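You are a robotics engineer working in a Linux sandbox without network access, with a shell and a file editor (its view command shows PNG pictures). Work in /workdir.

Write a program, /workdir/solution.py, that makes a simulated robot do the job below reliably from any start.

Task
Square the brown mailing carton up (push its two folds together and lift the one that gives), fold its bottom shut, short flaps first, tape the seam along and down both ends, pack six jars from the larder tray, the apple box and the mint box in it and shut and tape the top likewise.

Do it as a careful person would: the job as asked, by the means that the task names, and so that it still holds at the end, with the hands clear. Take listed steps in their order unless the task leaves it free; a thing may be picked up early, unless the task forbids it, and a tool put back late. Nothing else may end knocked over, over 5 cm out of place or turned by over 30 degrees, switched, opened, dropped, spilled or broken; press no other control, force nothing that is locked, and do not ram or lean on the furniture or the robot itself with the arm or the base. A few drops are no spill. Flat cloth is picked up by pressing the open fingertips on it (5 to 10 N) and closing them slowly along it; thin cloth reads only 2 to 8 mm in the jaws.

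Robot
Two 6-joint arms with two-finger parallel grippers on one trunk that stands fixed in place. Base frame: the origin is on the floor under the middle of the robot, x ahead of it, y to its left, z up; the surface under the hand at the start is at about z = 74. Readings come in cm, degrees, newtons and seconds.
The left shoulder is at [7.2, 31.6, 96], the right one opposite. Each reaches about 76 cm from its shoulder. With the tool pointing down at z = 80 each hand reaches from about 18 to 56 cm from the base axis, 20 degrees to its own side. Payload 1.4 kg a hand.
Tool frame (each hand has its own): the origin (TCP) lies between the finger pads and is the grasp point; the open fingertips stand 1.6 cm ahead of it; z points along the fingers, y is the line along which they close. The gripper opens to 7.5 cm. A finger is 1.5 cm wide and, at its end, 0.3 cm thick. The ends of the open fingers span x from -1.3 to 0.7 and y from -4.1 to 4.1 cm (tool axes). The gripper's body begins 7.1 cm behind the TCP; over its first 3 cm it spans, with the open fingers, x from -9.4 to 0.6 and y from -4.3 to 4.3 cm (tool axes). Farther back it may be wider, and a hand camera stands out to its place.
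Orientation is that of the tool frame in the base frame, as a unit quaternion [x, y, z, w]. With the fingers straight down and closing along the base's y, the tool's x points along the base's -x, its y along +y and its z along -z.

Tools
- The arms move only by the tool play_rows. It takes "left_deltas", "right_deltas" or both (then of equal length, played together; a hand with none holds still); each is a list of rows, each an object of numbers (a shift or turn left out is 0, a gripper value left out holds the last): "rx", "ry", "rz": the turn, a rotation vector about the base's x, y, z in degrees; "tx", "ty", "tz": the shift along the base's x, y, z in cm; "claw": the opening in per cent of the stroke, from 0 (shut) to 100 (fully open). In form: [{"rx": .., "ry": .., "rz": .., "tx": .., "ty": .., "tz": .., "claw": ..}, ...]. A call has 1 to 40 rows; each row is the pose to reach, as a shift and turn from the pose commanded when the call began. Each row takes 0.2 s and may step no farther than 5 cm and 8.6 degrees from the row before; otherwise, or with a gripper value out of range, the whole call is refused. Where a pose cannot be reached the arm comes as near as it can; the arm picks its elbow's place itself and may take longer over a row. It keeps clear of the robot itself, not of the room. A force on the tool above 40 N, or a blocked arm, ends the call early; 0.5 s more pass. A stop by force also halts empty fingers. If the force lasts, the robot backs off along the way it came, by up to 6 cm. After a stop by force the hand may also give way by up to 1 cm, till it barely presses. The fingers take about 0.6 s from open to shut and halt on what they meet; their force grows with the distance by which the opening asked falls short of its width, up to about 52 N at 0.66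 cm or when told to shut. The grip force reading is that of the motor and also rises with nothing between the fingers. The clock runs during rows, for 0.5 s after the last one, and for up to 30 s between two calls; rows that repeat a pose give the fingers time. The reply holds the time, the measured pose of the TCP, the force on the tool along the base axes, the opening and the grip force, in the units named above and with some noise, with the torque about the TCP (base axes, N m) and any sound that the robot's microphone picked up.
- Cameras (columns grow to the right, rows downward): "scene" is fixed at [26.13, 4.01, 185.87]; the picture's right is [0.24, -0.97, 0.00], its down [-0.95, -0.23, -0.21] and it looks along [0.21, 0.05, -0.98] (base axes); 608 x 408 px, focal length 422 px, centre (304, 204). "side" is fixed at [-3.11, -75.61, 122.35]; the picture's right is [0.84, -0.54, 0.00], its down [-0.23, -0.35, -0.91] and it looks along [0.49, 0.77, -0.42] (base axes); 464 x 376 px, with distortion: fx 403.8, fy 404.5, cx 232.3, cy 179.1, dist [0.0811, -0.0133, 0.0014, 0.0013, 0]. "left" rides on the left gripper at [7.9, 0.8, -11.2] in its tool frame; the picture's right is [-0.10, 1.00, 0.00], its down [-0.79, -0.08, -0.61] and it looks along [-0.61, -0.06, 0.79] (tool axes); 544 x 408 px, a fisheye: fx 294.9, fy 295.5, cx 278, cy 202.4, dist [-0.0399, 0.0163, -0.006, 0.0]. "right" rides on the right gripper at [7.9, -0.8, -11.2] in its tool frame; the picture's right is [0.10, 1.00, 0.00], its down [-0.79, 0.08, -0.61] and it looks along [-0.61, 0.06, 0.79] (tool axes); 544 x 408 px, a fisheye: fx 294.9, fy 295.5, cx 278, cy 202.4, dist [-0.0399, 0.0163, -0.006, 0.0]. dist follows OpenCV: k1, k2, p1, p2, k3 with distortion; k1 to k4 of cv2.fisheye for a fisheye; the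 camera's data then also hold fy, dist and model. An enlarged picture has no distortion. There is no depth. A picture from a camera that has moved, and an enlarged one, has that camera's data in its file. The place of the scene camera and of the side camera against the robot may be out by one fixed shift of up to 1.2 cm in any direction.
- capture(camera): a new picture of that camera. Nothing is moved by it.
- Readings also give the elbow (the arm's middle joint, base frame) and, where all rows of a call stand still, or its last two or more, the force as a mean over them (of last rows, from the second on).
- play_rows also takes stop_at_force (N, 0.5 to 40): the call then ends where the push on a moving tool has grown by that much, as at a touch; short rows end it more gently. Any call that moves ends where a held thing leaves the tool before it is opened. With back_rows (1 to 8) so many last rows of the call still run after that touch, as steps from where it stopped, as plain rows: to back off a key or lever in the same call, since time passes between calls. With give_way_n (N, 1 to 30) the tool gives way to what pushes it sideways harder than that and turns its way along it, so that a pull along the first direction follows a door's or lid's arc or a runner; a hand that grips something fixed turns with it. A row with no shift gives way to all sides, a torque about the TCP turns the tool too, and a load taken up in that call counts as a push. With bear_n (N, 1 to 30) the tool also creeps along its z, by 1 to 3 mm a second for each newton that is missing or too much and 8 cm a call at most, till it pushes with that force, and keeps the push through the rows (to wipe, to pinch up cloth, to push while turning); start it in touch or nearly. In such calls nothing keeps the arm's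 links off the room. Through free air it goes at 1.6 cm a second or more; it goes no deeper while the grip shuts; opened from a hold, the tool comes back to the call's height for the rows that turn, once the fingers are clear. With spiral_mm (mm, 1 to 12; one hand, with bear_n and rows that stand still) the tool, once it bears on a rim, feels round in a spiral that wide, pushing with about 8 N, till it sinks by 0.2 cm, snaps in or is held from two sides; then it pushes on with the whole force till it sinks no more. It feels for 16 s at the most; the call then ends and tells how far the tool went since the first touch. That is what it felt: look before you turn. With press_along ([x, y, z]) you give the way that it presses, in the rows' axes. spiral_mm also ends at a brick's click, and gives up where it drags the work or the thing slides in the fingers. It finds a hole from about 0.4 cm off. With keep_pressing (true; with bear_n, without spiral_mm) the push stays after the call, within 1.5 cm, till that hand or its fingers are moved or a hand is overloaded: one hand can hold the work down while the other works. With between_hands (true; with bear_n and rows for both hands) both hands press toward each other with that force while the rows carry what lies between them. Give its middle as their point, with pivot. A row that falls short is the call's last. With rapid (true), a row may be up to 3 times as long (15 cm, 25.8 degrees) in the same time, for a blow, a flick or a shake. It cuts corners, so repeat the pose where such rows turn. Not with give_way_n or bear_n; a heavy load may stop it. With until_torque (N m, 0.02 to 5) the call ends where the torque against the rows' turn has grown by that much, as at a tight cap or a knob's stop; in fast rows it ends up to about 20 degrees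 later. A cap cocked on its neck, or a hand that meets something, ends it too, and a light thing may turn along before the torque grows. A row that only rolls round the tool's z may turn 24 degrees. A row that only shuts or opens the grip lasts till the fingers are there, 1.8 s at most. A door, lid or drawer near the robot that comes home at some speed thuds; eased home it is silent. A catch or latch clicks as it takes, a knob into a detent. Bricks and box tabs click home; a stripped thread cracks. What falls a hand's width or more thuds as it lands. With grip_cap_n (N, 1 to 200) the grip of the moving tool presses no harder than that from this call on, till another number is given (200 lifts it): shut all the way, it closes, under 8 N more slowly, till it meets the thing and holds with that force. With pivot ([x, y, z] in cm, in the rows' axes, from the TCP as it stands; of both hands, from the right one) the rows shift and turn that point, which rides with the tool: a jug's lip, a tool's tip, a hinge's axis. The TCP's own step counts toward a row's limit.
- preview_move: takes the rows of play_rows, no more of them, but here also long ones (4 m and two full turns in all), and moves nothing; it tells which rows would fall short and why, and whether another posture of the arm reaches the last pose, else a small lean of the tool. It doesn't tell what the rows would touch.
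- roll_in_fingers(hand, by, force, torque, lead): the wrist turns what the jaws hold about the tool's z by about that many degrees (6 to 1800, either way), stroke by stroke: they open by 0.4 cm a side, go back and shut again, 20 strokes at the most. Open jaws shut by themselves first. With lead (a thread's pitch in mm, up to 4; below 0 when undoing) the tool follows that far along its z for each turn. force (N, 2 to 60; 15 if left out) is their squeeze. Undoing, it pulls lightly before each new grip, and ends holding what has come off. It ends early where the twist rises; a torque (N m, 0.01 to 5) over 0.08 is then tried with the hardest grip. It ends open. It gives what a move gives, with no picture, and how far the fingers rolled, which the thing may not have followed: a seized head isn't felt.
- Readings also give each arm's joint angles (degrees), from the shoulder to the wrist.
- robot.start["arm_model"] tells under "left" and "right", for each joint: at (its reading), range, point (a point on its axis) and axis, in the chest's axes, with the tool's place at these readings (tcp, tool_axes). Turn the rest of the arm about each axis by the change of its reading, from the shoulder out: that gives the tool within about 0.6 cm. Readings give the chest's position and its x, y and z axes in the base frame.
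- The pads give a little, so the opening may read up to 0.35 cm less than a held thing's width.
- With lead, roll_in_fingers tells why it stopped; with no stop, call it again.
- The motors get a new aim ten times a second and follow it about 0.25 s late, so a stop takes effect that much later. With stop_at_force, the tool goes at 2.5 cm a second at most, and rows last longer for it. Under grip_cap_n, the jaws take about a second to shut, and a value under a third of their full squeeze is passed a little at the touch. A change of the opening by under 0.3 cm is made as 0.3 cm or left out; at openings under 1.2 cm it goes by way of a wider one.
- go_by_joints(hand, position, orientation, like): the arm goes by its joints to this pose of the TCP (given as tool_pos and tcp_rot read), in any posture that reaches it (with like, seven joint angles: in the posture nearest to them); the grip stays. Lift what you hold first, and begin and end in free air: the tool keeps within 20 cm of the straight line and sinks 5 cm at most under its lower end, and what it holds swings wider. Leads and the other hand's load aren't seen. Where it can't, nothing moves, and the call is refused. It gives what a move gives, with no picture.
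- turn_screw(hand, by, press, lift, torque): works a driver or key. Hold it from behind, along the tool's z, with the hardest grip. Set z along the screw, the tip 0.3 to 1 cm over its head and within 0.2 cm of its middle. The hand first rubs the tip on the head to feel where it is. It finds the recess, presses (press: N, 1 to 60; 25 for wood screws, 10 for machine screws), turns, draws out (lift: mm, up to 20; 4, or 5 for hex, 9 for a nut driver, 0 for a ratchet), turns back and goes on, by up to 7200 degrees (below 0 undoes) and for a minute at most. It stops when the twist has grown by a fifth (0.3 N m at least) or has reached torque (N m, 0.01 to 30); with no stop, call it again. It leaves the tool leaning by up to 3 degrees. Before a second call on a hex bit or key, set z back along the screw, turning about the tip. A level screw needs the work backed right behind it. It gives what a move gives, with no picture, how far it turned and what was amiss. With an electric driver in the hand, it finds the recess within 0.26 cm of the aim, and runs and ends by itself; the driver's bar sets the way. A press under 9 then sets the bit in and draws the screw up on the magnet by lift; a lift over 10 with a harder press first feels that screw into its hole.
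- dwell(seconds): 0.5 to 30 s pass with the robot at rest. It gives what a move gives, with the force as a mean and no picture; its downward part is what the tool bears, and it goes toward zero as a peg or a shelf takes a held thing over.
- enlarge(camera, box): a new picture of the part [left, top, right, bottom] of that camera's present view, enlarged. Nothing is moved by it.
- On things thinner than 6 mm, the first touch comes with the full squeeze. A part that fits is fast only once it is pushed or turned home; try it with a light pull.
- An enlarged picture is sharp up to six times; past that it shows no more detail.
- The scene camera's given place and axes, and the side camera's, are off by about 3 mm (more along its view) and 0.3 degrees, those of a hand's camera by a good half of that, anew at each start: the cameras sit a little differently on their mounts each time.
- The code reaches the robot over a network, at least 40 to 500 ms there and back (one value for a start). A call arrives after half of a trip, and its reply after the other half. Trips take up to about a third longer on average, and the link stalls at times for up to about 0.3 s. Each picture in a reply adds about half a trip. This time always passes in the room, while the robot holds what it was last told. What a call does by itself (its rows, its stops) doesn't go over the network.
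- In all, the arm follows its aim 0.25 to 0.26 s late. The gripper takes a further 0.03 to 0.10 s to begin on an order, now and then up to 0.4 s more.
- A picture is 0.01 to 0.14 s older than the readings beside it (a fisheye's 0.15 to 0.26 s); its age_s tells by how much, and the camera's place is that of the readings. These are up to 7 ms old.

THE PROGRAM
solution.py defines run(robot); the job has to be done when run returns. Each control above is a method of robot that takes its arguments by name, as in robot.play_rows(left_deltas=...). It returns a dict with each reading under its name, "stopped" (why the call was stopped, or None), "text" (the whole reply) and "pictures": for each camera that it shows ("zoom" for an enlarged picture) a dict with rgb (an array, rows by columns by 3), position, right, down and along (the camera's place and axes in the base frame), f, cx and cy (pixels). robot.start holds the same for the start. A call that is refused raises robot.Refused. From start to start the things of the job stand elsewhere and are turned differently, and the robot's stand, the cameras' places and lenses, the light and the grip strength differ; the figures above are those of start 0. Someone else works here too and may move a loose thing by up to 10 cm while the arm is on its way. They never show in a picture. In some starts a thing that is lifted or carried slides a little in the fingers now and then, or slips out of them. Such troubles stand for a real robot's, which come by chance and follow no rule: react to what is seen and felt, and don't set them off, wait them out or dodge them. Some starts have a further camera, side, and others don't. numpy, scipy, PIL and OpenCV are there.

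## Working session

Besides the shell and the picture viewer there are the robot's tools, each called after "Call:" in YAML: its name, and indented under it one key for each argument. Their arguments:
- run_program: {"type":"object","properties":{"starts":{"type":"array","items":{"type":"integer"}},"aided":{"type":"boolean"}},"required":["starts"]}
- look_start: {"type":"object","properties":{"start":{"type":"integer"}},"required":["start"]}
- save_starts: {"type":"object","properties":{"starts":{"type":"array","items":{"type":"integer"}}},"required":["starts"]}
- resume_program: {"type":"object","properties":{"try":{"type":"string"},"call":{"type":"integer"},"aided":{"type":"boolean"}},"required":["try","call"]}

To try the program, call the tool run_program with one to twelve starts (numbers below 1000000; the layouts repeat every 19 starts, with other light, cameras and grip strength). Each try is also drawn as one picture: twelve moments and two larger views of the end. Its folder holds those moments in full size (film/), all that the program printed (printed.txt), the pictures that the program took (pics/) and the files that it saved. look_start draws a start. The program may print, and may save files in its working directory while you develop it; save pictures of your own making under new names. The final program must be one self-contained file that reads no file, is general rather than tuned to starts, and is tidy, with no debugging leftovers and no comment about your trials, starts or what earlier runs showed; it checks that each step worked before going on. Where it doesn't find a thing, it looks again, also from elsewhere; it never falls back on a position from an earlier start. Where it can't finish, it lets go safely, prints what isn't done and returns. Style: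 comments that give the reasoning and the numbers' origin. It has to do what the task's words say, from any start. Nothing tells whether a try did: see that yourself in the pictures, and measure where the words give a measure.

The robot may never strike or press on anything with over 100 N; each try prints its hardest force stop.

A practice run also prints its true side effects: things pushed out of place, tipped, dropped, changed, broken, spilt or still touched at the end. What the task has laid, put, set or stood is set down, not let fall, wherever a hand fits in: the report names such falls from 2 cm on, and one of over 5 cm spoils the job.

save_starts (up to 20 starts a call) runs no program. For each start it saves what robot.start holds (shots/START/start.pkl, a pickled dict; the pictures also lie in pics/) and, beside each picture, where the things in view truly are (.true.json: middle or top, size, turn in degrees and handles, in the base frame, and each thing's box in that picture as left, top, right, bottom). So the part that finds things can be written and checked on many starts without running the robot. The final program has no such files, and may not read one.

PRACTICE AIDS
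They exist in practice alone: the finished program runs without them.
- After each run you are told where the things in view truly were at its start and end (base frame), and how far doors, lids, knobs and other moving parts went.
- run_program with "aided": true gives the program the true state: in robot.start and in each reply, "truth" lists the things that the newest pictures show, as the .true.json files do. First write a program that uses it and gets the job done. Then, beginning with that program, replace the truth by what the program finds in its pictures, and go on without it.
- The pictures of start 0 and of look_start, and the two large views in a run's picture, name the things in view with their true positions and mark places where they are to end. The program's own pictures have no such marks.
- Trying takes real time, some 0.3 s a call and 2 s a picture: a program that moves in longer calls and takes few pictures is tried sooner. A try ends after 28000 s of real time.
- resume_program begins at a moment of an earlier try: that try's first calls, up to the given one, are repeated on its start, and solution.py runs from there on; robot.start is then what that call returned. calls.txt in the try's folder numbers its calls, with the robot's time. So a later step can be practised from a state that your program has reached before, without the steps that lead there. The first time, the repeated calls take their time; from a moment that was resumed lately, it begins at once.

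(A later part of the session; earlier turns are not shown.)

```bash
cd /workdir && cat src/i_job.py | sed -n 1,340p
```

```text
# ------------------------------------------------------------------- the job

class Job(Bench):
    def __init__(self, robot):
        Bench.__init__(self, robot)
        self.packed = {}      # each packed thing's pose in the carton's frame
        self.parking = None
        # Should the present step be broken off: other ways in which the carton may then be, and the flap that was in work.
        self.maybe, self.in_work = [], []

    # ---- planning

    def plan(self):
        """Chooses where the carton is squared, taped and packed, and where the gun waits meanwhile."""
        gun = self.things["tape gun"]
        gone = ("carton", "bench", gun.name)
        squaring, bottom, laying, top = squaring_work(), sealing_work(ON_FLAPS), laying_work(), sealing_work(ON_BOTTOM)

        def sealing_place(work, height, near):
            def margins(frame):
                if height == ON_BOTTOM:     # the packed carton has to leave the gun's own place free
                    yield gun.distance(placed(frame, work.shapes[0]))
                yield from self.margins(work.at(frame), gone)
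                yield self.corner_hold(frame, height, gone)[1]
            return best(places(np.arange(34, 49), np.arange(-14, 9), range(110, 139, 4), near), margins)

        self.standing, a = sealing_place(bottom, ON_FLAPS, place(42, -7, 126))
        self.upright, b = sealing_place(top, ON_BOTTOM, place(40, -2, 122))

        def lane_margins(flat):
            yield from self.margins(squaring.at(flat), gone)
            yield self.slant_for(tube(flat, 90), self.standing, gone)[1]

        def spot_margins(spot):
            yield from self.margins(laying.at(spot), gone)
            yield self.slant_for(laid_down(spot), self.upright, gone)[1]

        self.lane, c = best(places(np.arange(40, 53, 1.5), np.arange(-24, 9, 1.5), range(-15, 16, 5), self.flat), lane_margins)
        self.spot, d = best(places(np.arange(38, 53, 2), np.arange(-14, 5, 2), range(100, 126, 5), place(42, -6, 115)), spot_margins)
        works = [squaring.at(self.lane), bottom.at(self.standing), laying.at(self.spot), top.at(self.upright)]
        balls = np.vstack([b for w in works for b in w.shapes[:2] + [arm_and_hand(*hold) for hold in w.holds]])
        taken = Balls(balls[balls[:, 2] - balls[:, 3] < TABLE + 9])
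        grip, _ = self.handiest("right", gun, gun.grips())

        def parking_margins(pose):
            yield self.support(pose(np.array([HUB, ROLLER, (-1, 0, 0)]))) - 1
            for g in (TAPE_GRIP, grip):
                yield from self.reach("right", gun, g, pose)
            yield from self.margins(Work([], [gun.shape(pose)], []), ("bench", gun.name))
            yield taken.distance(gun.shape(pose))

        self.parking, e = best(places(np.arange(16, 55, 2), np.arange(-66, -10, 2), range(-180, 180, 10),
                                      place(35, -46, 60, TABLE + GUN_Z)), parking_margins)
        self.note("margins", a, b, c, d, e)
        if min(a, b, c, d, e) < -0.5:
            raise Failed("there is no room on the bench to work in")

    def slant_for(self, carton, goal, ignore=("carton", "bench")):
        """The slant at which the left hand can best raise the carton, and its margin."""
        return best(SLANTS, lambda s: self.margins(raising_work(carton, goal, s), ignore))

    def corner_hold(self, frame, height, ignore=("carton", "bench")):
        """The left hand's hold that keeps farthest from the gun on its way round the near end, and its margin."""
        guns = [frame @ gun_at(height, *s) for s in ((8, 1.2, 25), *ROUND_CORNER, (12.55, -5, 50), (12.55, -5, 36))]
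        swept = Balls(np.vstack([b for g in guns for b in (
            placed(g, Gun.balls), placed(g @ TAPE_GRIP, hand_shape(2.2)), arm_shape("right", g @ TAPE_GRIP))]))

        def margins(hold):
            yield swept.distance(arm_shape("left", hold)) - 1.8     # the handle's end sways by that much
            yield swept.distance(placed(hold, hand_shape(0.0))) - 0.5
            yield from self.margins(Work([("left", hold, 0)], [], []), ignore)

        return best([frame @ hold for hold in corner_holds(height)], margins)

    # ---- keeping track of the carton

    def see_carton(self, others=(), flaps=(), skews=()):
        """Fits the carton, or one of the other ways in which it may be, to a new picture; tells how far it has moved."""
        rig, before = self.rig, self.carton

        def look(guesses, half, reach, turn, share=0.05):
            view = rig.close_up(guesses[0].middle, half)
            edges = EdgeMap(view, silhouette(view, np.vstack([arm.shape(arm.at) for arm in rig.arms.values()]), 0.5))
            fits = [fit_carton(edges, guess, reach, turn, flaps, skews) for guess in guesses]
            # A lying carton's outline finds up to 6 cm more of edge on a standing one than that does itself.
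            fit = max(fits, key=lambda f: f.score + 6 * (f is fits[0]))
            self.note("fit", view, fit)
            # Where it is expected, little has to show: seen from straight above, an open carton is hardly more than its rim.
            least = np.interp(min(change(fit.carton.pose, guess.pose) for guess in [before, *others]), [1, 4], [0.01, share])
            return fit.carton if fit.share > least else None

        if any(arm.push.any() for arm in rig.arms.values()):
            found = look([before], 24, 4, 12.5) or before      # with a hand pressing on it, it cannot have gone far
        else:
            found = look([before, *others], 24, 12, 25) or look([before, *others], 40, 24, 90, 0.09)
            if found is not None and np.linalg.norm(found.middle - before.middle) > 5:
                found = look([found], 24, 4, 12.5, 0.035)
        if found is None:
            raise Failed("cannot make out the carton")
        self.things["carton"] = found
        for name, pose in self.packed.items():
            self.things[name].pose = self.carton.pose @ pose
        return change(before.pose, found.pose)

    def hover(self, claw, **poses):
        """Brings the hands to poses in the carton's frame, following the carton if it is moved meanwhile."""
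        for _ in range(4):
            for side, pose in poses.items():
                self.rig.travel(side, self.carton.pose @ pose, claw[side] if isinstance(claw, dict) else claw)
            if self.see_carton() < 2:
                return
        raise Failed("the carton does not keep still")

    def slide(self, goal, holds, slack=1.0, press=3, above=3):
        """Drags the carton to where the goal is, under shut fingertips whose holds on its top are given in its frame."""
        rig, up = self.rig, self.carton.pose.R[2]

        def off():
            return max(np.linalg.norm(self.carton.middle - goal.middle) / 1.3, self.carton.pose.gap(goal.pose)[1] / 3.5) / slack

        for arm in rig.arms.values():
            arm.contact = TIP
        for _ in range(4):
            if off() < 1:
                return
            self.hover(0, **{s: hold.shifted(above * up) for s, hold in holds.items()})
            before = self.carton
            rig.move(**{s: before.pose @ hold.shifted(0.8 * up) for s, hold in holds.items()}, step=1)
            rise = rig.feel({s: before.pose @ hold for s, hold in holds.items()})
            start, end = ({s: c.pose @ hold.shifted(rise.get(s, -0.5) * up) for s, hold in holds.items()} for c in (before, goal))
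            # The joints' friction takes 2.5 N a hand, and the carton's half of what presses on it.
            pull = {s: (2.5 + press / 2) * unit(end[s].p - start[s].p) * min(1, start[s].gap(end[s])[0] / 2) for s in SIDES}
            rig.move(**start, push=-press * EZ, rows=2)
            rig.move(**end, push={s: pull[s] - press * EZ for s in SIDES}, step=1.2, turn=3)
            rig.move(**end, push=-press * EZ)
            rig.move(**{s: p.shifted((above + 1) * EZ) for s, p in end.items()}, push=0)
            self.things["carton"] = goal
            self.see_carton([before])
        if off() > 2.3:
            raise Failed("the carton cannot be slid to its place")

    # ---- squaring

    @property
    def flat(self):
        """The frame of the carton as it lies flat, or lay before its walls were raised."""
        return self.carton.pose @ tube(Pose(), 90 + self.carton.skew).pose.inv()

    def on_flat(self, **poses):
        """From the flat carton's frame to that of the carton."""
        return {side: self.carton.pose.inv() @ self.flat @ pose for side, pose in poses.items()}

    def raise_walls(self):
        """Pushes the folds together and lifts the right one, whose short wall lies underneath and so can swing up.
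        Tells by how much the right hand felt the bench to be higher than thought."""
        rig, left, right, begin = self.rig, self.rig.left, self.rig.right, 90 + self.carton.skew
        rise = dict(left=0, right=0)

        def hands(angle, apart=0.0, up=0.0):
            return dict(left=self.flat @ left_stop(apart, rise["left"] + up), right=self.flat @ right_lift(angle, apart, rise["right"] + up))

        def press(angle, force, **how):
            poses = hands(angle)
            way = unit(poses["left"](LEFT_STOP) - poses["right"](RIGHT_LIFT))
            rig.move(**poses, push=dict(left=-force * way, right=force * way), rows=3, **how)
            return np.linalg.norm(left.at(LEFT_STOP) - right.at(RIGHT_LIFT))

        for force in (13, 18, 24):
            if begin < 12:
                self.slide(tube(self.lane, begin), self.on_flat(left=drag("left"), right=drag("right")))
            left.contact, right.contact = LEFT_STOP, RIGHT_LIFT
            self.hover(dict(left=0, right=100), **self.on_flat(left=left_stop(1.2, 3.5), right=right_lift(begin, 1.2, 3.5)))
            rig.move(**hands(begin, 1.2, 0.6), step=1.5)
            if begin >= 12:
                break
            touch = hands(FLAT, 1.2)
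            rise.update(rig.feel(dict(left=touch["left"], right=touch["right"].shifted(-0.75 * EZ))))
            rig.move(**hands(FLAT, 1.2), push=0)
            rig.move(**hands(FLAT), step=0.4)
            span = press(FLAT, 6, step=0.5, hold=1)
            press(10, 6, step=0.5)
            press(10, force, step=0.5, hold=1)
            press(16, force - 2, step=0.8)
            # At 28 degrees the folds are 1.1 cm nearer to each other; a carton that only tilts keeps its length.
            shrunk = span - press(28, force - 5, step=0.8)
            self.note("shrunk", rise, span, shrunk)
            if shrunk > 0.6:
                break
            press(FLAT, 3, step=0.8)
            rig.move(**hands(FLAT, 1.2), push=0)
            rig.move(**hands(FLAT, 1.2, 3.5))
            rise.update(left=0, right=0)
            self.see_carton()
        else:
            raise Failed("the carton's folds do not give")
        for angle, force in ((max(begin, 38), 6), (max(begin, 50), 4), (max(begin, 70), 3), (90, 2)):
            press(angle, force, step=0.8)
        self.things["carton"] = tube(self.flat, 90)
        self.see_carton()
        return rise["right"]

    def square(self):
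        for _ in range(3):
            if self.carton.skew > -15:
                return
            self.set_creases()
        if self.carton.skew <= -15:
            raise Failed("the carton does not stay square")

    def set_creases(self):
        rig = self.rig
        self.maybe = [tube(self.lane, angle) for angle in (FLAT, 45, 90)]
        rise = self.raise_walls()

        # The creases spring back by some 43 degrees, so the walls are folded that far past square and held a while.
        def astride(angle, **how):
            return self.flat @ right_straddle(angle, **how).shifted(rise * EZ)

        axes = self.flat.R
        rig.move(right=[astride(90, lean=29, drop=1.0), astride(92)], step=0.8, turn=4)
        rig.move(right=astride(92), push=axes @ vec(0, 2, -7), rows=3)
        rig.move(left=rig.left.aim.shifted(axes @ vec(0, 3, 3)), push=0)
        rig.travel("left", READY["left"])
        rig.move(right=[astride(a) for a in np.arange(96, 133, 4)], push=axes @ vec(0, 1, -6), step=1)
        rig.call("dwell", seconds=8)
        rig.move(right=[astride(115)] + [astride(a).shifted(axes @ vec(0, -1, 1)) for a in (100, 85)], push=0, step=0.8)
        rig.move(right=rig.right.aim.shifted(axes @ vec(-3, -4, 4)))
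        rig.travel("right", READY["right"])
        self.see_carton(self.maybe[:2], skews=LYING_SKEWS)

    def stand(self, goal):
        """Takes the lying carton by the upper one of the flaps that face the robot and stands it up, these flaps on top.
        A standing one is moved by the same flap."""
        rig, arm, height = self.rig, self.rig.left, self.carton.height

        def there():
            return not self.carton.lying and change(self.carton.pose, goal) < 5

        if there():
            return
        self.square()
        arm.contact = TIP
        slant, _ = self.slant_for(self.carton, goal)
        hold = flap_hold(height, slant, 18 * self.carton.lying)
        self.hover(100, left=hold.shifted(-5 * hold.R[:, 2]))
        before, grip = self.carton, self.carton.pose @ hold
        path = raising(before, goal, slant)
        self.maybe = [before, before.changed(goal), before.changed(tip_at(
            vec(*goal.p[:2], TABLE + HALF_WIDE + CARD / 2), goal.R @ rot(EX, -90), vec(0, 0, height - DEEP / 2)))]
        rig.move(left=grip, step=1.5)
        rig.move(left=grip, claw=0, hold=4, grip_cap_n=20)
        if not 0.1 < arm.gap < 1:
            raise Failed("cannot get hold of the carton's flap")
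        arm.carry(jaws=arm.gap)
        rig.move(left=path, step=1.5, turn=5)
        end = goal @ flap_hold(height, slant, 0)
        rig.move(left=end, step=0.5, turn=3)
        arm.carry()
        self.things["carton"] = before.changed(goal)
        rig.move(left=end, claw=50, hold=2, grip_cap_n=200)
        rig.move(left=end.shifted(-5 * end.R[:, 2]))
        rig.travel("left", READY["left"])
        self.see_carton(self.maybe[::2], skews=range(-8, 9, 2) if height == ON_FLAPS else ())
        if not there():
            raise Failed("the carton does not stand where it should")

    # ---- folding

    def spread_long(self):
        """A long flap that leans in by 3 degrees bars the short ones; bent outward by 20, it springs back to upright."""
        poses = spreading(self.carton.height)
        self.hover(0, right=poses[0].shifted(4 * EZ))
        self.rig.move(right=[self.carton.pose @ p for p in poses + [poses[0].shifted(4 * EZ)]], step=2)

    def fold_short(self, flap):
        """Folds a short flap past level, after which it rests at about 60 degrees."""
        rig, arm, height, out = self.rig, self.rig.right, self.carton.height, FACING[flap]
        for attempt in range(4):
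            begin = max(self.carton.angles[flap], 0)
            if begin > 40:
                return
            if attempt:
                self.spread_long()
            arm.contact, self.in_work = vec(-2, 0, 0), [flap]
            back = [short_fold(flap, height, begin).shifted(2.5 * EZ)]
            self.hover(0, right=back[0])
            frame = self.carton.pose
            rig.move(right=frame @ short_fold(flap, height, begin).shifted(0.6 * EZ))
            rows = [(frame @ short_fold(flap, height, a), 0,
                     -frame.R @ (np.interp(a, [0, 30, 90], [1.5, 3.2, 4]) * EZ + np.interp(a, [0, 30, 90], [0.5, 0.9, 0]) * out))
                    for a in np.linspace(begin, 105, 19)]
            rig.play(dict(right=rows[:8]))
            self.note("short", flap, arm.at.p[2] - arm.aim.p[2])
            if arm.at.p[2] - arm.aim.p[2] < 1.5:      # a flap that has stayed upright holds the hand 2 cm too high by now
                rig.play(dict(right=rows[8:] + rows[-1:] * 8))
                back = [short_fold(flap, height, a) for a in (85, 65)] + [short_fold(flap, height, 60).shifted(4.5 * EZ)]
                self.carton.angles[flap] = 60
            rig.move(right=[frame @ p for p in back], push=0, step=1.5)
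            self.see_carton(flaps=[flap])
        if self.carton.angles[flap] <= 40:
            raise Failed("a short flap does not fold")

    def fork_rows(self, flap, angles):
        """The left hand's rows for a long flap. The jaws only follow changes of 0.3 cm or more."""
        rows, gap = [], STROKE * self.rig.left.claw / 100
        for angle in angles:
            pose, wanted = fork(flap, self.carton.height, angle)
            rows.append((self.carton.pose @ pose, claw_for(gap), -np.interp(angle, [10, 25, 50, 65], [6, 5.1, 5.1, 6]) * EZ))
            gap = wanted if abs(wanted - gap) > 0.33 else gap
        return rows + [(rows[-1][0], claw_for(gap), rows[-1][2])] * 2

    def start_long(self, flap):
        """Sets the left hand astride a long flap and folds it a little over half way."""
        rig, arm, height = self.rig, self.rig.left, self.carton.height
        self.in_work = [flap]
        wide, opening = fork(flap, height, 0, 4.5 - fork(flap, height, 0)[1])
        self.hover(claw_for(opening), left=wide.shifted(5.6 * EZ))
        rig.move(left=self.carton.pose @ wide.shifted(0.7 * EZ), step=1.2)
        pose, opening = fork(flap, height, 0)
        outer = np.sign(FACING[flap] @ pose.R[:, 1])
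        arm.contact = vec(0.5, 1.5 * outer, 0)
        rig.move(left=self.carton.pose @ pose, claw=claw_for(opening), push=-4 * EZ, rows=3, hold=1)
        arm.contact = vec(0.5, outer, 0.5)
        rig.play(dict(left=self.fork_rows(flap, np.linspace(0, 52, 12))))
        self.carton.angles[flap] = 52
        self.see_carton(flaps=[flap])
        if self.carton.angles[flap] < 25:
            raise Failed("a long flap does not fold")

    def fold_first(self):
        """A long flap jams on a short one that is not level, so the right hand bars both till the first lies over them."""
        rig, height = self.rig, self.carton.height
        rig.right.contact = vec(-5, 0, -1.55)
        rig.move(right=self.carton.pose @ bar(height, 5.5), claw=0)
        rig.move(right=self.carton.pose @ bar(height, -0.5), push=-5 * EZ, step=0.8)
        self.carton.angles[:2] = 95, 95
        self.start_long(FIRST)
        rises = (-0.5, -0.5, 0.5, 3, 5.5, 6, 6, 6, 6, 6, 6)
```

```bash
cd /workdir && cat src/i_job.py | sed -n 340,650p
```

```text
        rises = (-0.5, -0.5, 0.5, 3, 5.5, 6, 6, 6, 6, 6, 6)
        rig.play(dict(left=self.fork_rows(FIRST, (52, 55, 57, 58, 62, 68, 75, 82, 90)),
                      right=[(self.carton.pose @ bar(height, r), 0, -5 * EZ * (r < 0)) for r in rises]))

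    def fold(self):
        """Shuts the four flaps, the short ones first, and leaves the left hand holding the long ones down."""
        rig, left, right, height = self.rig, self.rig.left, self.rig.right, self.carton.height
        if min(self.carton.angles[FIRST:]) > 36:
            return self.press_long()
        above_pin = Pose((-3, 0, height + 8), down(-90, 24))
        if self.carton.angles[FIRST] > 36:
            self.start_long(FIRST)
            rig.play(dict(left=self.fork_rows(FIRST, np.linspace(52, 90, 9))))
            rig.travel("right", self.carton.pose @ above_pin, 0)
        else:
            if height == ON_BOTTOM:     # the hands have brushed the flaps while packing
                self.spread_long()
            else:
                self.stand(self.standing)
            self.fold_short(FAR)
            self.fold_short(NEAR)
            self.hover(0, right=bar(height, 5.5))
            self.fold_first()
            rig.move(right=self.carton.pose @ above_pin)
        self.carton.angles[:3] = 90, 90, 90
        self.see_carton()

        # Pinning that flap with 14 N also holds the carton against the push on the second.
        right.contact = TIP_EDGE
        rig.move(right=self.carton.pose @ pin(height).shifted(1.5 * EZ), step=2)
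        rig.move(right=self.carton.pose @ pin(height), push=-3 * EZ, step=0.5)
        rig.move(right=right.aim, push=-14 * EZ, rows=3)
        self.check_level(right, "first")
        rig.move(left=left.aim.shifted(self.carton.pose.R @ vec(1, 0, 2.5)), push=0, step=1)
        rig.move(left=left.aim.shifted(self.carton.pose.R @ vec(9, 0, 4)))
        self.start_long(SECOND)
        rig.play(dict(left=self.fork_rows(SECOND, np.linspace(52, 90, 9))))
        left.contact = TIP_EDGE
        rig.move(left=left.aim, push=-20 * EZ, rows=3)
        rig.move(right=self.carton.pose @ pin(height).shifted(4 * EZ), push=0, step=1.2)
        self.carton.angles[SECOND] = 90
        right.contact = TIP
        self.check_level(left, "second")
        if self.astray:
            raise Failed("the carton has left its place")

    @property
    def station(self):
        return self.standing if self.carton.height == ON_FLAPS else self.upright

    @property
    def astray(self):
        """Folding shifts the carton by up to 3 cm; from 5 on, the arms would meet in taping it."""
        return change(self.carton.pose, self.station) > 4.5

    def check_level(self, arm, which):
        """A hand that presses a flap shut has to end on the lid; one that stays behind has a fingertip caught in the seam."""
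        miss = arm.at(arm.contact) - arm.aim(arm.contact)
        self.note("level", which, miss[2], miss @ self.carton.pose.R[:, 1])
        if miss[2] > 1.5 or arm is self.rig.left and abs(miss @ self.carton.pose.R[:, 1]) > 1.5:
            raise Failed("the %s long flap does not shut" % which)

    def press_long(self):
        """Both long flaps, which rest about half shut, are pressed level by the left hand's two fingertips."""
        rig, height = self.rig, self.carton.height
        if self.astray:
            # A flap takes 5 N to hold down there, and the packed carton weighs 11 N.
            holds = {s: lid_drag(s, height, 3) for s in SIDES}
            self.slide(self.carton.changed(self.station), holds, 1.6, 8 if height == ON_FLAPS else 13, 6)
            rig.travel("right", READY["right"])
        pose, gap = fork(SECOND, height, 90, 1.5)
        rig.left.contact = TIP_EDGE
        self.hover(claw_for(gap), left=pose.shifted(7.5 * EZ))
        rig.move(left=self.carton.pose @ pose, push=-7 * EZ, step=0.8)
        rig.move(left=rig.left.aim, push=-20 * EZ, rows=3)
        self.carton.angles = [90] * 4
        self.check_level(rig.left, "second")

    # ---- taping

    def fetch_gun(self, gun):
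        """Brings the gun to the carton's far end, hanging as it should."""
        for _ in range(3):
            if self.take("right", gun, [TAPE_GRIP]) is None:
                raise Failed("the tape gun is out of reach")
            self.hover(0, right=gun_at(self.carton.height, *gun_start(self.carton.height)) @ TAPE_GRIP)
            if gun_sits_right(self.rig.look("right"), self.rig.right.at @ TAPE_GRIP.inv()):
                return
            self.put("right", self.parking)
        raise Failed("the tape gun keeps sliding in the fingers")

    def lay_strip(self):
        """One strip, with the left hand on the shut flaps and the gun in the right."""
        rig = self.rig
        strip = Strip(rig, self.carton)
        whole = strip.begin()
        if whole:
            # The tape now holds the flaps; the left hand makes way and holds the carton by its corner.
            corner, _ = self.corner_hold(self.carton.pose, self.carton.height)
            rig.move(left=rig.left.aim.shifted(2.5 * EZ), push=0, step=1)
            rig.move(left=corner.shifted(2 * EZ), claw=0)
            rig.move(left=corner, step=0.7)
            rig.move(left=corner, push=-15 * EZ, rows=3)
            whole = strip.end()
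        self.note("strip", whole, strip.harder)
        self.carton.taped = whole
        strip.let_up()
        rig.move(left=rig.left.aim.shifted(2.5 * EZ), push=0, step=1)
        rig.move(left=rig.left.aim.shifted(4 * EZ - 3 * rig.left.aim.R[:, 2]), step=1.5)
        rig.travel("left", READY["left"])
        strip.leave()
        rig.right.contact = rig.left.contact = TIP

    def tape(self):
        gun = self.things["tape gun"]
        if not self.carton.taped:
            if not self.rig.left.push.any():
                if self.astray or self.handiest("right", gun, [TAPE_GRIP])[1] < 0.8:
                    self.bring(gun, self.parking)
                self.fold()
            self.fetch_gun(gun)
            self.lay_strip()
            self.put("right", self.parking)
        self.bring(gun, self.parking)
        self.see_carton([self.carton.released()])
        if not self.carton.taped:
            raise Failed("the tape does not hold the flaps from end to end")

    # ---- turning over

    def lay_down(self):
        """A fingertip on each end wall, to one side of the carton's weight: lifted, it swings onto its side by itself."""
        rig = self.rig
        # Where it was taped, the right hand cannot get round its far end.
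        self.slide(self.carton.changed(self.spot @ BEFORE_PINCH), {s: lid_drag(s) for s in SIDES}, 2.2)
        for side in SIDES:
            rig.arms[side].contact = PINCH_TIPS[side]
        self.hover(0, **{s: beside_pinch(s, Pose(PINCH)) for s in SIDES})
        self.maybe = [self.carton, laid_down(self.spot), Carton(self.spot @ Pose((0, -10, 0)), ON_BOTTOM)]

        def hands(*axes, apart=0.0):
            return {s: [pinch(s, axis, apart) for axis in axes] for s in SIDES}

        def squeeze(axis):
            return {s: -7 * hand_sign(s) * axis.R[:, 0] for s in SIDES}

        first = self.carton.pose @ Pose(PINCH)
        rig.move(**hands(first, apart=1.5))
        rig.move(**hands(first), step=0.6)
        rig.move(**hands(first), push=squeeze(first), rows=4, hold=1)
        rig.move(**hands(first.shifted((PINCH_CLEAR - PINCH[2]) * EZ)), step=1)
        # If it hangs short of level, the flaps' edge lands first: the hands go forward as they sink, so that it need not slide.
        high, *sinking, last = (self.spot @ Pose((0, y, z)) for y, z in ((3, PINCH_CLEAR), (3, 15.5), (-1, 12.8), (0, PINCH_LYING - 0.2)))
        rig.move(**hands(high), push=squeeze(high), step=1.2, turn=3, hold=3)
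        rig.move(**hands(*sinking, last), step=0.8)
        rig.move(**hands(last, apart=0.3), push=0, rows=3)
        rig.move(**hands(last, apart=2))
        rig.move(**{s: beside_pinch(s, last) for s in SIDES})
        self.things["carton"] = laid_down(self.spot)
        for side in SIDES:
            rig.arms[side].contact = TIP
            rig.travel(side, READY[side])
        self.see_carton(self.maybe[::2])

    def turn_over(self):
        if self.carton.height == ON_FLAPS:
            self.lay_down()
        if self.carton.height == ON_FLAPS:
            raise Failed("the carton does not turn over")
        self.stand(self.upright)

    # ---- packing

    def pack(self, side, names, slot):
        """Packs one of the named things: one that has been begun with, else the nearest that is handy."""
        rig, arm = self.rig, self.rig.arms[side]
        choice = sorted((self.things[n] for n in names if n not in self.packed), key=lambda t: (t.home is None, t.centre[0]))
        thing, tall = choice[0], choice[0].tall
        grips = [top_grip(yaw, slot.lean) for yaw in (sorted(range(-180, 180, 15), key=abs) if isinstance(thing, Jar) else (0, 180))]
        if thing.home is None:
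            thing = next((t for t in choice if self.handiest(side, t, grips)[1] > 0.8), thing)
        self.make_way(side)
        grip = self.fetch(side, thing, grips)
        hold = slot_pose(slot, tall) @ top_grip(0, slot.lean)
        self.see_carton()
        # The way in: half way to the middle and 1.5 cm over the flaps' edges, tilted if the arm needs it; then over its place.
        over = self.carton.pose @ hold.shifted(vec(-slot.x / 2, -slot.y / 2, ON_BOTTOM + HINGE_TO_EDGE + 1.5 - FLOOR))
        entry = eased(side, over, over(0, 0, tall))
        rig.travel(side, entry)
        # Should it land on a rim, it is tried a little to the middle, to the empty end, and to either side.
        for shift in ((0, 0), -0.6 * unit((slot.x, slot.y)), (-0.7, 0), (-0.3, 0.7), (-0.3, -0.7), (0.6, 0)):
            frame = self.carton.pose
            way_down = frame @ hold.shifted(vec(slot.dx + shift[0], slot.dy + shift[1], 0))
            above = way_down.shifted(7.8 * EZ)
            above = eased(side, above, above(0, 0, tall), 3)
            rig.move(**{side: above}, step=2, turn=5, hold=1)
            if arm.adrift:
                arm.catch_up()
            if self.lower(side, way_down):
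                break
            self.note("blocked", frame.inv()(arm.at.p) - hold.p)
            rig.move(**{side: arm.aim.shifted(1.5 * EZ)})
            self.see_carton()
        else:
            raise Failed("the %s does not go into the carton" % thing.name)
        hold = frame @ hold
        rig.move(**{side: Pose((*hold.p[:2], arm.aim.p[2]), hold.R)}, step=0.7)
        self.let_go(side, hold @ grip.inv(), 0.5)
        rig.move(**{side: [above, entry]}, step=2.5)
        # It was felt to go down to the floor. Glare or a flap may hide it now, so it is amiss only if it is seen lying.
        view = rig.look(side)
        found = self.search(thing, view, thing.centre, 5) or self.search(thing, view, thing.centre, 7, True)
        self.note("packed", thing.name, found and frame.inv()(found.p) - frame.inv()(thing.pose.p))
        thing.pose = found or thing.pose
        if thing.rest is not thing.rests[0]:
            raise Failed("the %s has fallen over in the carton" % thing.name)
        self.packed[thing.name] = frame.inv() @ thing.pose

    def close_top(self):
        for name in self.packed:
            del self.things[name]
        self.packed = {}
        self.fold()

    def return_gun(self):
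        gun = self.things["tape gun"]
        self.bring(gun, gun.home)
        self.clear_view(READY)
        self.refind(gun)
        if change(gun.pose, gun.home) > 3.5:
            raise Failed("the tape gun is not back in its place")

    # ---- the whole

    def steps(self):
        jars = ["jar %d" % k for k in range(1, 7)]
        return [("look the bench over", self.survey), ("find room to work in", self.plan),
                ("move the tape gun aside", lambda: self.bring(self.things["tape gun"], self.parking)),
                ("square the carton up", self.square), ("stand it bottom up", lambda: self.stand(self.standing)),
                ("fold the bottom shut", self.fold), ("tape the bottom", self.tape), ("turn the carton over", self.turn_over),
                *[("pack jar %d" % (k + 1), functools.partial(self.pack, "left", jars, SLOTS[k])) for k in range(6)],
                *[("pack the " + name, functools.partial(self.pack, "right", [name], slot)) for name, slot in zip(BOXES, SLOTS[6:])],
                ("fold the top shut", self.close_top), ("tape the top", self.tape), ("put the tape gun back", self.return_gun)]

    def recover(self):
        """Takes both hands clear and looks how things stand."""
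        if self.parking and not self.carton.taped and max(self.carton.angles) > 60:
            # The flaps spring back, unless the beginning of a strip holds them.
            self.maybe, self.things["carton"] = [self.carton] * (min(self.carton.angles) == 90), self.carton.released()
        for side in reversed(SIDES):
            self.withdraw(side)
        if self.parking is None:
            return
        unsquared = self.carton.lying and self.carton.height == ON_FLAPS
        self.see_carton(self.maybe, self.in_work, LYING_SKEWS if unsquared else ())
        gun = self.things["tape gun"]
        if gun.fallen:
            for box in self.loose(Box):     # it may have hit them as it fell
                box.fallen = True
            self.refind(gun)
        for thing in self.loose():
            # What cannot be found now may lie hidden by the gun; it is looked for again when it is needed.
            with contextlib.suppress(Failed):
                if thing.fallen:
                    self.refind(thing)
        self.right_gun(gun)

    def persist(self, step, tries=5):
        """Does a step. Each one starts from how things stand, so after a mishap it is simply begun again."""
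        for attempt in range(tries):
            try:
                if attempt:
                    self.recover()
                step()
                self.maybe, self.in_work = [], []
                return
            except Failed as mishap:
                self.note("MISHAP", mishap)
                if attempt == tries - 1:
                    raise

    def give_up(self):
        """Lets go of everything, and puts the gun back if that can still be done."""
        with contextlib.suppress(Failed):
            self.persist(self.recover, 1)
        gun = self.things.get("tape gun")
        if gun and gun.home:
            with contextlib.suppress(Failed):
                self.persist(self.return_gun, 2)
        for side in SIDES:
            with contextlib.suppress(Failed):
                self.withdraw(side)


def run(robot):
    job = Job(robot)
    steps = job.steps()
    for k, (name, step) in enumerate(steps):
        try:
            job.persist(step)
        except Failed as reason:
            job.give_up()
            print("Not done: %s (%s)." % (", ".join(name for name, _ in steps[k:]), reason))
            return
    print("Done: the carton is packed and taped.")
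```

```bash
cd /workdir && cat src/dev.py
```

```text
# ---- dev helpers
FLUSH=1
import pickle, os, time, sys, io
np.set_printoptions(precision=2, suppress=True, linewidth=200)
NCALL = [0]; LAST = {}
import builtins
def print(*a, **k):
    if os.environ.get('DRY') or os.path.exists('/workdir/off.py') and os.getcwd()=='/workdir' and 'OFFLINE' in globals(): return builtins.print(*a, **k)
    with open('log.txt','a') as f: builtins.print(*a, file=f)
    if str(a[0]).startswith(('FAILED','DONE','Not done')): builtins.print(*a)
_call = Rig.call
def _counted(self, name, **a):
    r = _call(self, name, **a)
    NCALL[0] += 1
    if r.get('stopped'): print('  [%d] %s STOPPED: %s' % (NCALL[0], name, r['stopped'][:90]))
    if name == 'play_rows':
        for l in r['text'].split('\n'):
            if l.split(':')[0].split('_')[0] not in ('left','right','time','chest position','chest axes') and l.strip() and 'joints allow' not in l and not l.startswith('stop'): print('  [%d] |' % NCALL[0], l[:300])
    if 'truth' in r:
        Rig.truth = r['truth']
        for x in Rig.truth: LAST[x['name']] = x
    if 'time' in r: Rig.time = r['time']
    with open('states.pkl', 'ab') as f: pickle.dump((NCALL[0], _plain(self.arms), Rig.truth), f)
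    return r
Rig.call = _counted
Rig.truth = []; Rig.time = 0
_play = Rig.play
def _checked(self, tracks, **o):
    for s, tr in tracks.items():
        rooms = [self.arms[s].room(p, f) for p, c, f in tr]
        if min(rooms) < 0.5:
            k = int(np.argmin(rooms)); print('  [%d] LIMIT %s room %.1f at row %d/%d' % (NCALL[0] + 1, s, rooms[k], k, len(tr)), tr[k][0].p, self.arms[s].joints_for(tr[k][0], tr[k][2]).round(0))
    return _play(self, tracks, **o)
Rig.play = _checked
def show(rig, tag, sides=SIDES):
    for s in sides:
        a = rig.arms[s]
        print('[%d] %s %s aim' % (NCALL[0], tag, s[0]), a.aim.p.round(1), 'err', a.at.p - a.aim.p, rotvec(a.at.R @ a.aim.R.T).round(1), 'F', a.force.round(0), 'gap', a.gap, 'q', a.q.round(0).astype(int))
def truth(name, t=None):
    return [x for x in (t or Rig.truth) if x['name'] == name]
def tshow(tag=''):
    o = []
    for x in Rig.truth:
        n = x['name'].replace('brown mailing carton', 'C')
        if 'now' in x: o.append('%s=%.0f' % (n[2:].replace(' flap','').replace(' bottom','B').replace(' top','T').replace(' wall','W'), x['now']))
        elif n in ('C', 'red tape gun'): o.append('%s %s yaw %.0f tilt %s' % (n, x['centre'], x['yaw'], x.get('tilt')))
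    print('[%d] T %s:' % (NCALL[0], tag), '; '.join(sorted(o)))
def save(name, v):
    cv2.imwrite(name + '.png', cv2.cvtColor(v.rgb if isinstance(v, View) else v, cv2.COLOR_RGB2BGR))
NSNAP = [0]
def snap(rig, p, half=22, cams=('scene', 'side'), tag=''):
    for cam in cams:
        if cam in SIDES: z = rig.look(cam)
        elif cam == 'scene': z = rig.close_up(np.array(p, float), half)
        else:
            v = getattr(rig, 'sideview', None)
            if v is None: continue
            c = v.pixel(p); h = half * v.f[0] / np.linalg.norm(v.pose.p - p)
            H, W = v.rgb.shape[:2]
            hw, hh = min(h * W / H, W / 2), min(h, H / 2)
            c = np.clip(c, [hw, hh], [W - hw, H - hh])
            z = rig.zoom(cam, [c[0] - hw, c[1] - hh, c[0] + hw, c[1] + hh])
        save('s%02d_%s_%s' % (NSNAP[0], tag, cam), z); NSNAP[0] += 1
    tshow(tag)
def _plain(o):
    if isinstance(o, (Pose, View, Arm, ArmModel, Rig, Job)) or type(o).__module__ == Pose.__module__ and hasattr(o, '__dict__') and not isinstance(o, type):
        return ('__obj__', type(o).__name__, {k: _plain(v) for k, v in o.__dict__.items() if k not in ('robot', 'left', 'right') or not isinstance(o, Rig)})
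    if isinstance(o, dict): return {k: _plain(v) for k, v in o.items()}
    if isinstance(o, list): return [_plain(v) for v in o]
    if isinstance(o, tuple): return tuple(_plain(v) for v in o)
    return o
def _live(o):
    if isinstance(o, tuple) and len(o) == 3 and isinstance(o[0], str) and o[0] == '__obj__':
        c = globals()[o[1]]; x = c.__new__(c); x.__dict__.update({k: _live(v) for k, v in o[2].items()}); return x
    if isinstance(o, dict): return {k: _live(v) for k, v in o.items()}
    if isinstance(o, list): return [_live(v) for v in o]
    if isinstance(o, tuple): return tuple(_live(v) for v in o)
    return o
def checkpoint(job, name):
    job.rig.call('dwell', seconds=0.5)
    job.truth_ = Rig.truth
    pickle.dump((NCALL[0], _plain(job)), open('ck_%s.pkl' % name, 'wb'))
    print('CHECKPOINT', name, 'call', NCALL[0], 'time', Rig.time)
def begin(robot, run=None, name=None, at=None):
    if run is None:
        job = Job(robot)
        if 'side' in robot.start['pictures']: job.rig.sideview = View(robot.start['pictures']['side'])
        return job
    NCALL[0], o = pickle.load(open('/workdir/runs/%s/ck_%s.pkl' % (run, name), 'rb'))
    job = _live(o); rig = job.rig
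    rig.robot = robot; rig.left, rig.right = rig.arms['left'], rig.arms['right']
    for a in rig.arms.values():
        a.__dict__.setdefault('adrift',True); a.__dict__.setdefault('held',np.zeros((0,4)))
        if not hasattr(a,'push'): a.load, a.contact, a.push, a.lag = (np.zeros(3), 0.0), TIP, np.zeros(3), np.zeros(6)
    if not hasattr(rig,'obstacles'): rig.obstacles={"bench": Block(Pose((50, 0, TABLE - 20)), (200, 300, 40)),"stand": Block(Pose((0, 0, 80)), (32, 86, 8))}
    rig.obstacles=job.things
    rig.obstacles.update(stand=Block(Pose((0, 0, 80)), (32, 86, 8)),trunk=Block(Pose((-11, 0, 110)), (20, 32, 60)))
    Rig.truth = getattr(job, 'truth_', None) or robot.start.get('truth', [])
    if at:
        with open('/workdir/runs/%s/states.pkl' % at[0], 'rb') as f:
            while NCALL[0] != at[1] or f.tell() == 0: NCALL[0], arms, Rig.truth = pickle.load(f)
        rig.arms = _live(arms); rig.left, rig.right = rig.arms['left'], rig.arms['right']
    for x in Rig.truth: LAST[x['name']] = x
    return job
def jacobian(side, q):
    T0 = arm_frames(side, q)[-1]; J = np.zeros((6, 6))
    for k in range(6):
        d = np.zeros(6); d[k] = 0.01; T = arm_frames(side, q + d)[-1]
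        J[:, k] = np.r_[(T.p - T0.p) / 100, np.radians(rotvec(T.R @ T0.R.T))] / math.radians(0.01)
    return J

def tframe():
    t = truth('brown mailing carton inside')[0]
    return place(t['top'][0], t['top'][1], t['yaw'] + 90) @ Pose((4.2, -7.5, 0))
def theta():
    w = [x['now'] if 'back' not in x['name'] else 180 - x['now'] for x in Rig.truth if 'wall' in x['name']]
    return round(w[0], 1) if w else None
def tbox(T=None):
    """true frame of the carton: origin at the middle of the front wall's inner face; x to the top flaps, y to the left fold"""
    P = tparts(T)
    if '' not in P:
        for n, s in (('front bottom flap', 1), ('front top flap', -1)):
            if n in P: return place(*P[n]['pivot'][:2], wrap(heading(P[n]['axis']) + 90, 180)) @ Pose((4.8 * s, 0, 0))
        for n, s in (('back bottom flap', 1), ('back top flap', -1)):
            if n in P and P[n]['pivot'][2] < 76: return place(*P[n]['pivot'][:2], wrap(heading(P[n]['axis']) + 90, 180)) @ Pose((4.8 * s, 15.1, 0))
    t = P.get('') or LAST['brown mailing carton']
    return place(t['centre'][0], t['centre'][1], t['yaw'] + 90)
def tgun():
    t = LAST.get('red tape gun') or dict(centre=[53.1,-31.4,76.9], yaw=15.0)
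    return place(t['centre'][0], t['centre'][1], t['yaw'], t['centre'][2]) @ Pose((-2.33, -1.62, 0))
def wrench(arm):
    """outside force and torque (about TCP, base axes) from the motors' lag"""
    return np.linalg.solve(jacobian(arm.side, arm.q).T, -arm.lag / ArmModel.SOFT)
def tall(*words):
    for x in Rig.truth:
        if any(w in x['name'] for w in words): print('   ', {k: v for k, v in x.items() if k != 'box'})
def tstand():
    """true frame of the standing carton: on the table, x = long axis toward near-left"""
    t = truth('brown mailing carton')[0]; h = 135 + wrap(t['yaw'] - 135, 180)
    return place(*t['centre'][:2], h) @ Pose((0, -7.68 if t['centre'][2] > 83 else 7.68, 0))
def flaps(which='bottom'):
    return ' '.join('%s=%.0f' % (x['name'].split()[3][0].upper(), x['now']) for x in sorted(Rig.truth, key=lambda x: x['name']) if which + ' flap' in x['name'])
def arm_balls(side, pose, gap):
    return np.vstack([placed(pose, hand_shape(round(gap,1))), arm_shape(side, pose)])
def apart(a, b):
    return np.min(np.linalg.norm(a[:, None, :3] - b[None, :, :3], axis=-1) - a[:, None, 3] - b[None, :, 3])
def flap_block(S, out, half, z, a):
    side = np.cross(EZ, out); F = Pose(half * out + z * EZ, np.column_stack([out, side, EZ])).turned(side, -a)
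    return Block(S @ F @ Pose((0.17, 0, 3.75)), (0.35, 14.4 if half > 10 else 22, 7.5))
_play2 = Rig.play
def _apart(self, tracks, **o):
    n = len(next(iter(tracks.values()))); worst = (99, 0)
    for k in range(n):
        e = {s: tracks[s][k][:2] if s in tracks else (a.aim, a.claw) for s, a in self.arms.items()}
        worst = min(worst, (apart(*[arm_balls(s, p, c * .075) for s, (p, c) in e.items()]), k))
    if worst[0] < 0.3: print('  [%d] LIMIT arms apart %.1f at row %d/%d' % (NCALL[0] + 1, *worst, n))
    return _play2(self, tracks, **o)
if os.environ.get('DRY'): Rig.play = _apart

# ---- whole-job helpers
DRY=bool(os.environ.get('DRY')); AIDED=[True]; NSEE=[0]
def _note(self,*w): print('[%d] %.0fs'%(NCALL[0],Rig.time),*[x.round(2) if isinstance(x,np.ndarray) else round(x,2) if isinstance(x,float) else x for x in w])
Bench.note=_note
C_='brown mailing carton'
def tparts(T=None): return {x['name'][len(C_)+1:]:x for x in (Rig.truth if T is None else T) if x['name'].startswith(C_)}
def tcarton(c,T=None,off=np.zeros(3)):
    """true pose (fitted to the truth's centres and hinges), flap angles (None where unknown) and misfit of a carton"""
    T=tparts(T); up=c.height==ON_BOTTOM; which,other=('top','bottom') if up else ('bottom','top')
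    names=['left','right']+(['front','back'] if up else ['back','front'])
    ang=[T[n+' '+which+' flap']['now'] if n+' '+which+' flap' in T else None for n in names]
    th=[x['now'] if 'back' not in k else 180-x['now'] for k,x in T.items() if 'wall' in k]; th=[x['now'] if 'left' not in k else 180-x['now'] for k,x in T.items() if 'wall' in k]
    skew=(90-th[0]) if th else 0.0; pts=[]; dirs=[]
    for k,n in enumerate(names):
        b=FACING[k]*(HALF_LONG if k<2 else HALF_WIDE)+(k>=2)*HALF_WIDE*math.sin(math.radians(skew))*(-EX if n=='back' else EX)*1.0
        for key,f,z in ((n+' '+which+' flap','pivot',c.height-.4*(k<2)),(n+' '+other+' flap','pivot',c.height-DEEP+.4*(k<2)),(n+' wall' if n!='front' else '','centre',c.height-DEEP/2)):
            if key in T:
                pts.append((b+z*EZ,np.array(T[key][f])+off))
                if k>=2 and f=='pivot': dirs.append(heading(T[key]['axis']))
    if '' in T: dirs.append(T['']['yaw'] if abs(c.pose.R[2,2])>.5 else T['']['yaw'])
    if not pts: return None,ang,skew,0
    A,B=map(np.array,zip(*pts)); h0=heading(c.pose.R[:,0])
    def res(v):
        P=c.pose.shifted(vec(v[0],v[1],0)).turned(EZ,v[2]); return np.r_[(P(A)-B).ravel(),[wrap(h0+v[2]-d,180)/5 for d in dirs[:1] if abs(wrap(h0-d,180))<40],v[2]*.001]
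    r=optimize.least_squares(res,np.zeros(3)); v=r.x
    return c.pose.shifted(vec(v[0],v[1],0)).turned(EZ,v[2]),ang,skew,float(np.abs(r.fun).max())
def ttube(c,T,off):
    """truth for any state: fits pose and skew to the hinge middles and wall middles"""
    P=tparts(T); up=c.height==ON_BOTTOM; which,other=('top','bottom') if up else ('bottom','top'); names=['left','right']+(['front','back'] if up else ['back','front'])
    ang=[P[n+' '+which+' flap']['now'] if n+' '+which+' flap' in P else None for n in names]
    pts=[];dirs=[]
    for k,n in enumerate(names):
        for key,f,z in ((n+' '+which+' flap','pivot',0),(n+' '+other+' flap','pivot',DEEP-.8*(k<2)),(n+' wall' if n!='front' else '','centre',DEEP/2-.4*(k<2))):
            if key in P:
                pts.append((k,z,np.array(P[key][f])+off))
                if f=='pivot' and abs(P[key]['axis'][2])<.5: dirs.append((k,heading(P[key]['axis'])))
    if not pts: return None,ang,0
    def make(v): return c.changed(c.pose.shifted(vec(v[0],v[1],0)).turned(EZ,v[2]),skew=c.skew+v[3])
    def res(v):
        W=make(v).panels(); return np.r_[np.ravel([W[k][0](0,0,z)-p for k,z,p in pts]),[wrap(heading(W[k][0].R[:,1])-d,180)/5 for k,d in dirs],v[2]*.002,v[3]*.002]
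    r=optimize.least_squares(res,np.zeros(4)); t=make(r.x); t.angles=[a if b is None else b for a,b in zip(c.angles,ang)]
    return t,ang,float(np.abs(r.fun).max())
def dump(file,view,**d):
    cv2.imwrite(file+'.png',view.rgb[...,::-1])
    pickle.dump(dict(view=_plain({k:x for k,x in view.__dict__.items() if k not in ('rgb','points','seen')}),truth=Rig.truth,**_plain(d)),open(file+'.pkl','wb'))
def _note2(self,*w):
    if w[0]!='fit': return _note(self,*w)
    view,fit=w[1:]; c=fit.carton; g=self.carton; d=g.pose.R.T@(c.middle-g.middle); o=''
    dump('see%03d'%NCALL[0],view,guess=g,fit=c,off=self.off,arms=self.rig.arms)
    if AIDED[0]:
        t,ang,bad=ttube(c,None,self.off)
        if t is not None: o='| err %s %.0f A %s sk %.0f bad %.1f'%((c.middle-t.middle)[:2].round(1),wrap(heading(c.pose.R[:,0])-heading(t.pose.R[:,0])),[None if a is None else round(a) for a in ang],t.skew,bad)
    _note(self,'C %s%s at (%.1f %.1f %.0f) moved %s %.0f s %.0f/%.2f A %s sk %.0f'%('L' if c.lying else 'SU'[c.height==ON_BOTTOM],'T'*c.taped,*c.middle[:2],heading(c.pose.R[:,0]),d.round(1),wrap(heading(c.pose.R[:,0])-heading(g.pose.R[:,0])),fit.score,fit.share,[round(a) for a in c.angles],c.skew),o)
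Bench.note=_note2; Bench.off=np.zeros(3)
def tthing(job,thing,near):
    n='red tape gun' if isinstance(thing,Gun) else 'jar' if isinstance(thing,Jar) else thing.name
    return min(truth(n),key=lambda t:np.linalg.norm(t['centre']+job.off-near),default=None)
_search=Bench.search
def _search2(self,thing,view,near,half,fallen=False):
    r=_search(self,thing,view,near,half,fallen); mid=vec(2.33,1.62,0) if isinstance(thing,Gun) else thing.middle
    t=tthing(self,thing,(r or thing.pose)(mid)) if AIDED[0] else None
    dump('find%03d'%NCALL[0],view,name=thing.name,near=near,half=half,things=self.things,true=t,off=self.off,corner=self.corner)
    _note(self,'search',thing.name,'F'*fallen,view.model or 'scene','NONE' if r is None else 'moved %s up %s'%((r(mid)-thing.pose(mid))[:2].round(1),r.R[2].round(1)),'' if t is None else '| true %s yaw %.0f tilt %s'%(np.round(t['centre']+self.off,1),t['yaw'],t.get('tilt'))+('' if r is None else ' err %s'%(r(mid)-t['centre']-self.off).round(1)))
    return r
Bench.search=_search2
_fhg=gun_sits_right
def gun_sits_right(view,gun):
    dump('held%03d'%NCALL[0],view,gun=gun); return _fhg(view,gun)
_pack=Job.pack
def _pack2(self,side,names,slot):
    _pack(self,side,names,slot)
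    if DRY or not AIDED[0]: return
    P=self.carton.pose; o=[(np.linalg.norm(P.inv()(t['centre']+self.off)[:2]-slot[:2]),P.inv()(t['centre']+self.off),t) for t in Rig.truth if t['name'] in ('jar',*BOXES)]
    if o: d,p,t=min(o,key=lambda e:e[0]); _note(self,'   true place off',p[:2]-slot[:2],'z',p[2],'tilt',t.get('tilt'))
Job.pack=_pack2
def stages(robot,first=0,last=99,run=None,fix=lambda job:0):
    AIDED[0]='truth' in robot.start
    job=begin(robot,run,str(first-1)) if run else begin(robot)
    fix(job); steps=job.steps()
    for k in range(first,min(last+1,len(steps))):
        print('=====',k,steps[k][0],'call',NCALL[0],'t %.0f'%Rig.time); t0=time.process_time(); STAGE[0]=k
        try: job.persist(steps[k][1])
        except Failed as e:
            print('FAILED',k,steps[k][0],e)
            if not DRY: snap(job.rig,vec(42,-4,82),half=30); job.give_up()
            return job
        if k==0 and not DRY:
            job.off=np.zeros(3)
            if AIDED[0]: job.off=job.flat.p-(tbox(robot.start['truth']+list(LAST.values()))@Pose((0,-7.55,0))).p
            print('corner',job.corner,'off',job.off,{n:(t.pose.p[:2].round(1).tolist(),round(heading(t.pose.R[:,0]))) for n,t in job.things.items() if isinstance(t,Thing)})
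        if k==1: print(*['%s (%.1f %.1f %.0f)'%(n,*p.p[:2],heading(p.R[:,0])) for n in ('flat','lane','standing','spot','upright','parking') for p in [getattr(job,n,None)] if p],'cpu %.0f'%(time.process_time()-t0))
        if not DRY: checkpoint(job,str(k))
    print('DONE up to',k); return job
STAGE=[0]
def find_ck(robot):
    """the newest checkpoint that this resumed start comes from"""
    import glob, re
    t=robot.start['time']; out=[]
    for f in glob.glob('/workdir/runs/*/printed.txt')+glob.glob('/workdir/runs/*/log.txt'):
        for m in re.finditer(r'CHECKPOINT (\d+) call (\d+) time ([\d.]+)',open(f).read()):
            run=f.split('/')[-2]
            if abs(float(m[3])-t)<3:
                A=pickle.load(open('/workdir/runs/%s/ck_%s.pkl'%(run,m[1]),'rb'))[1][2]['rig'][2]['arms']
                out.append((round(abs(float(m[3])-t)+sum(np.linalg.norm(A[s][2]['read'][2]['p']-robot.start[s+'_tool_pos']) for s in SIDES),2),-int(run[:3]),run,int(m[1])))
    print('RESUME',min(out)); return min(out)[2:]
def resume(robot,last=99,fix=lambda job:0):
    try:
        if robot.start['time']<1: return stages(robot,0,last)
        run,k=find_ck(robot); return stages(robot,k+1,last,run,fix)
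    except Exception as e:
        if DRY: raise
        import traceback; print(traceback.format_exc()); print('FAILED crash',repr(e))
```

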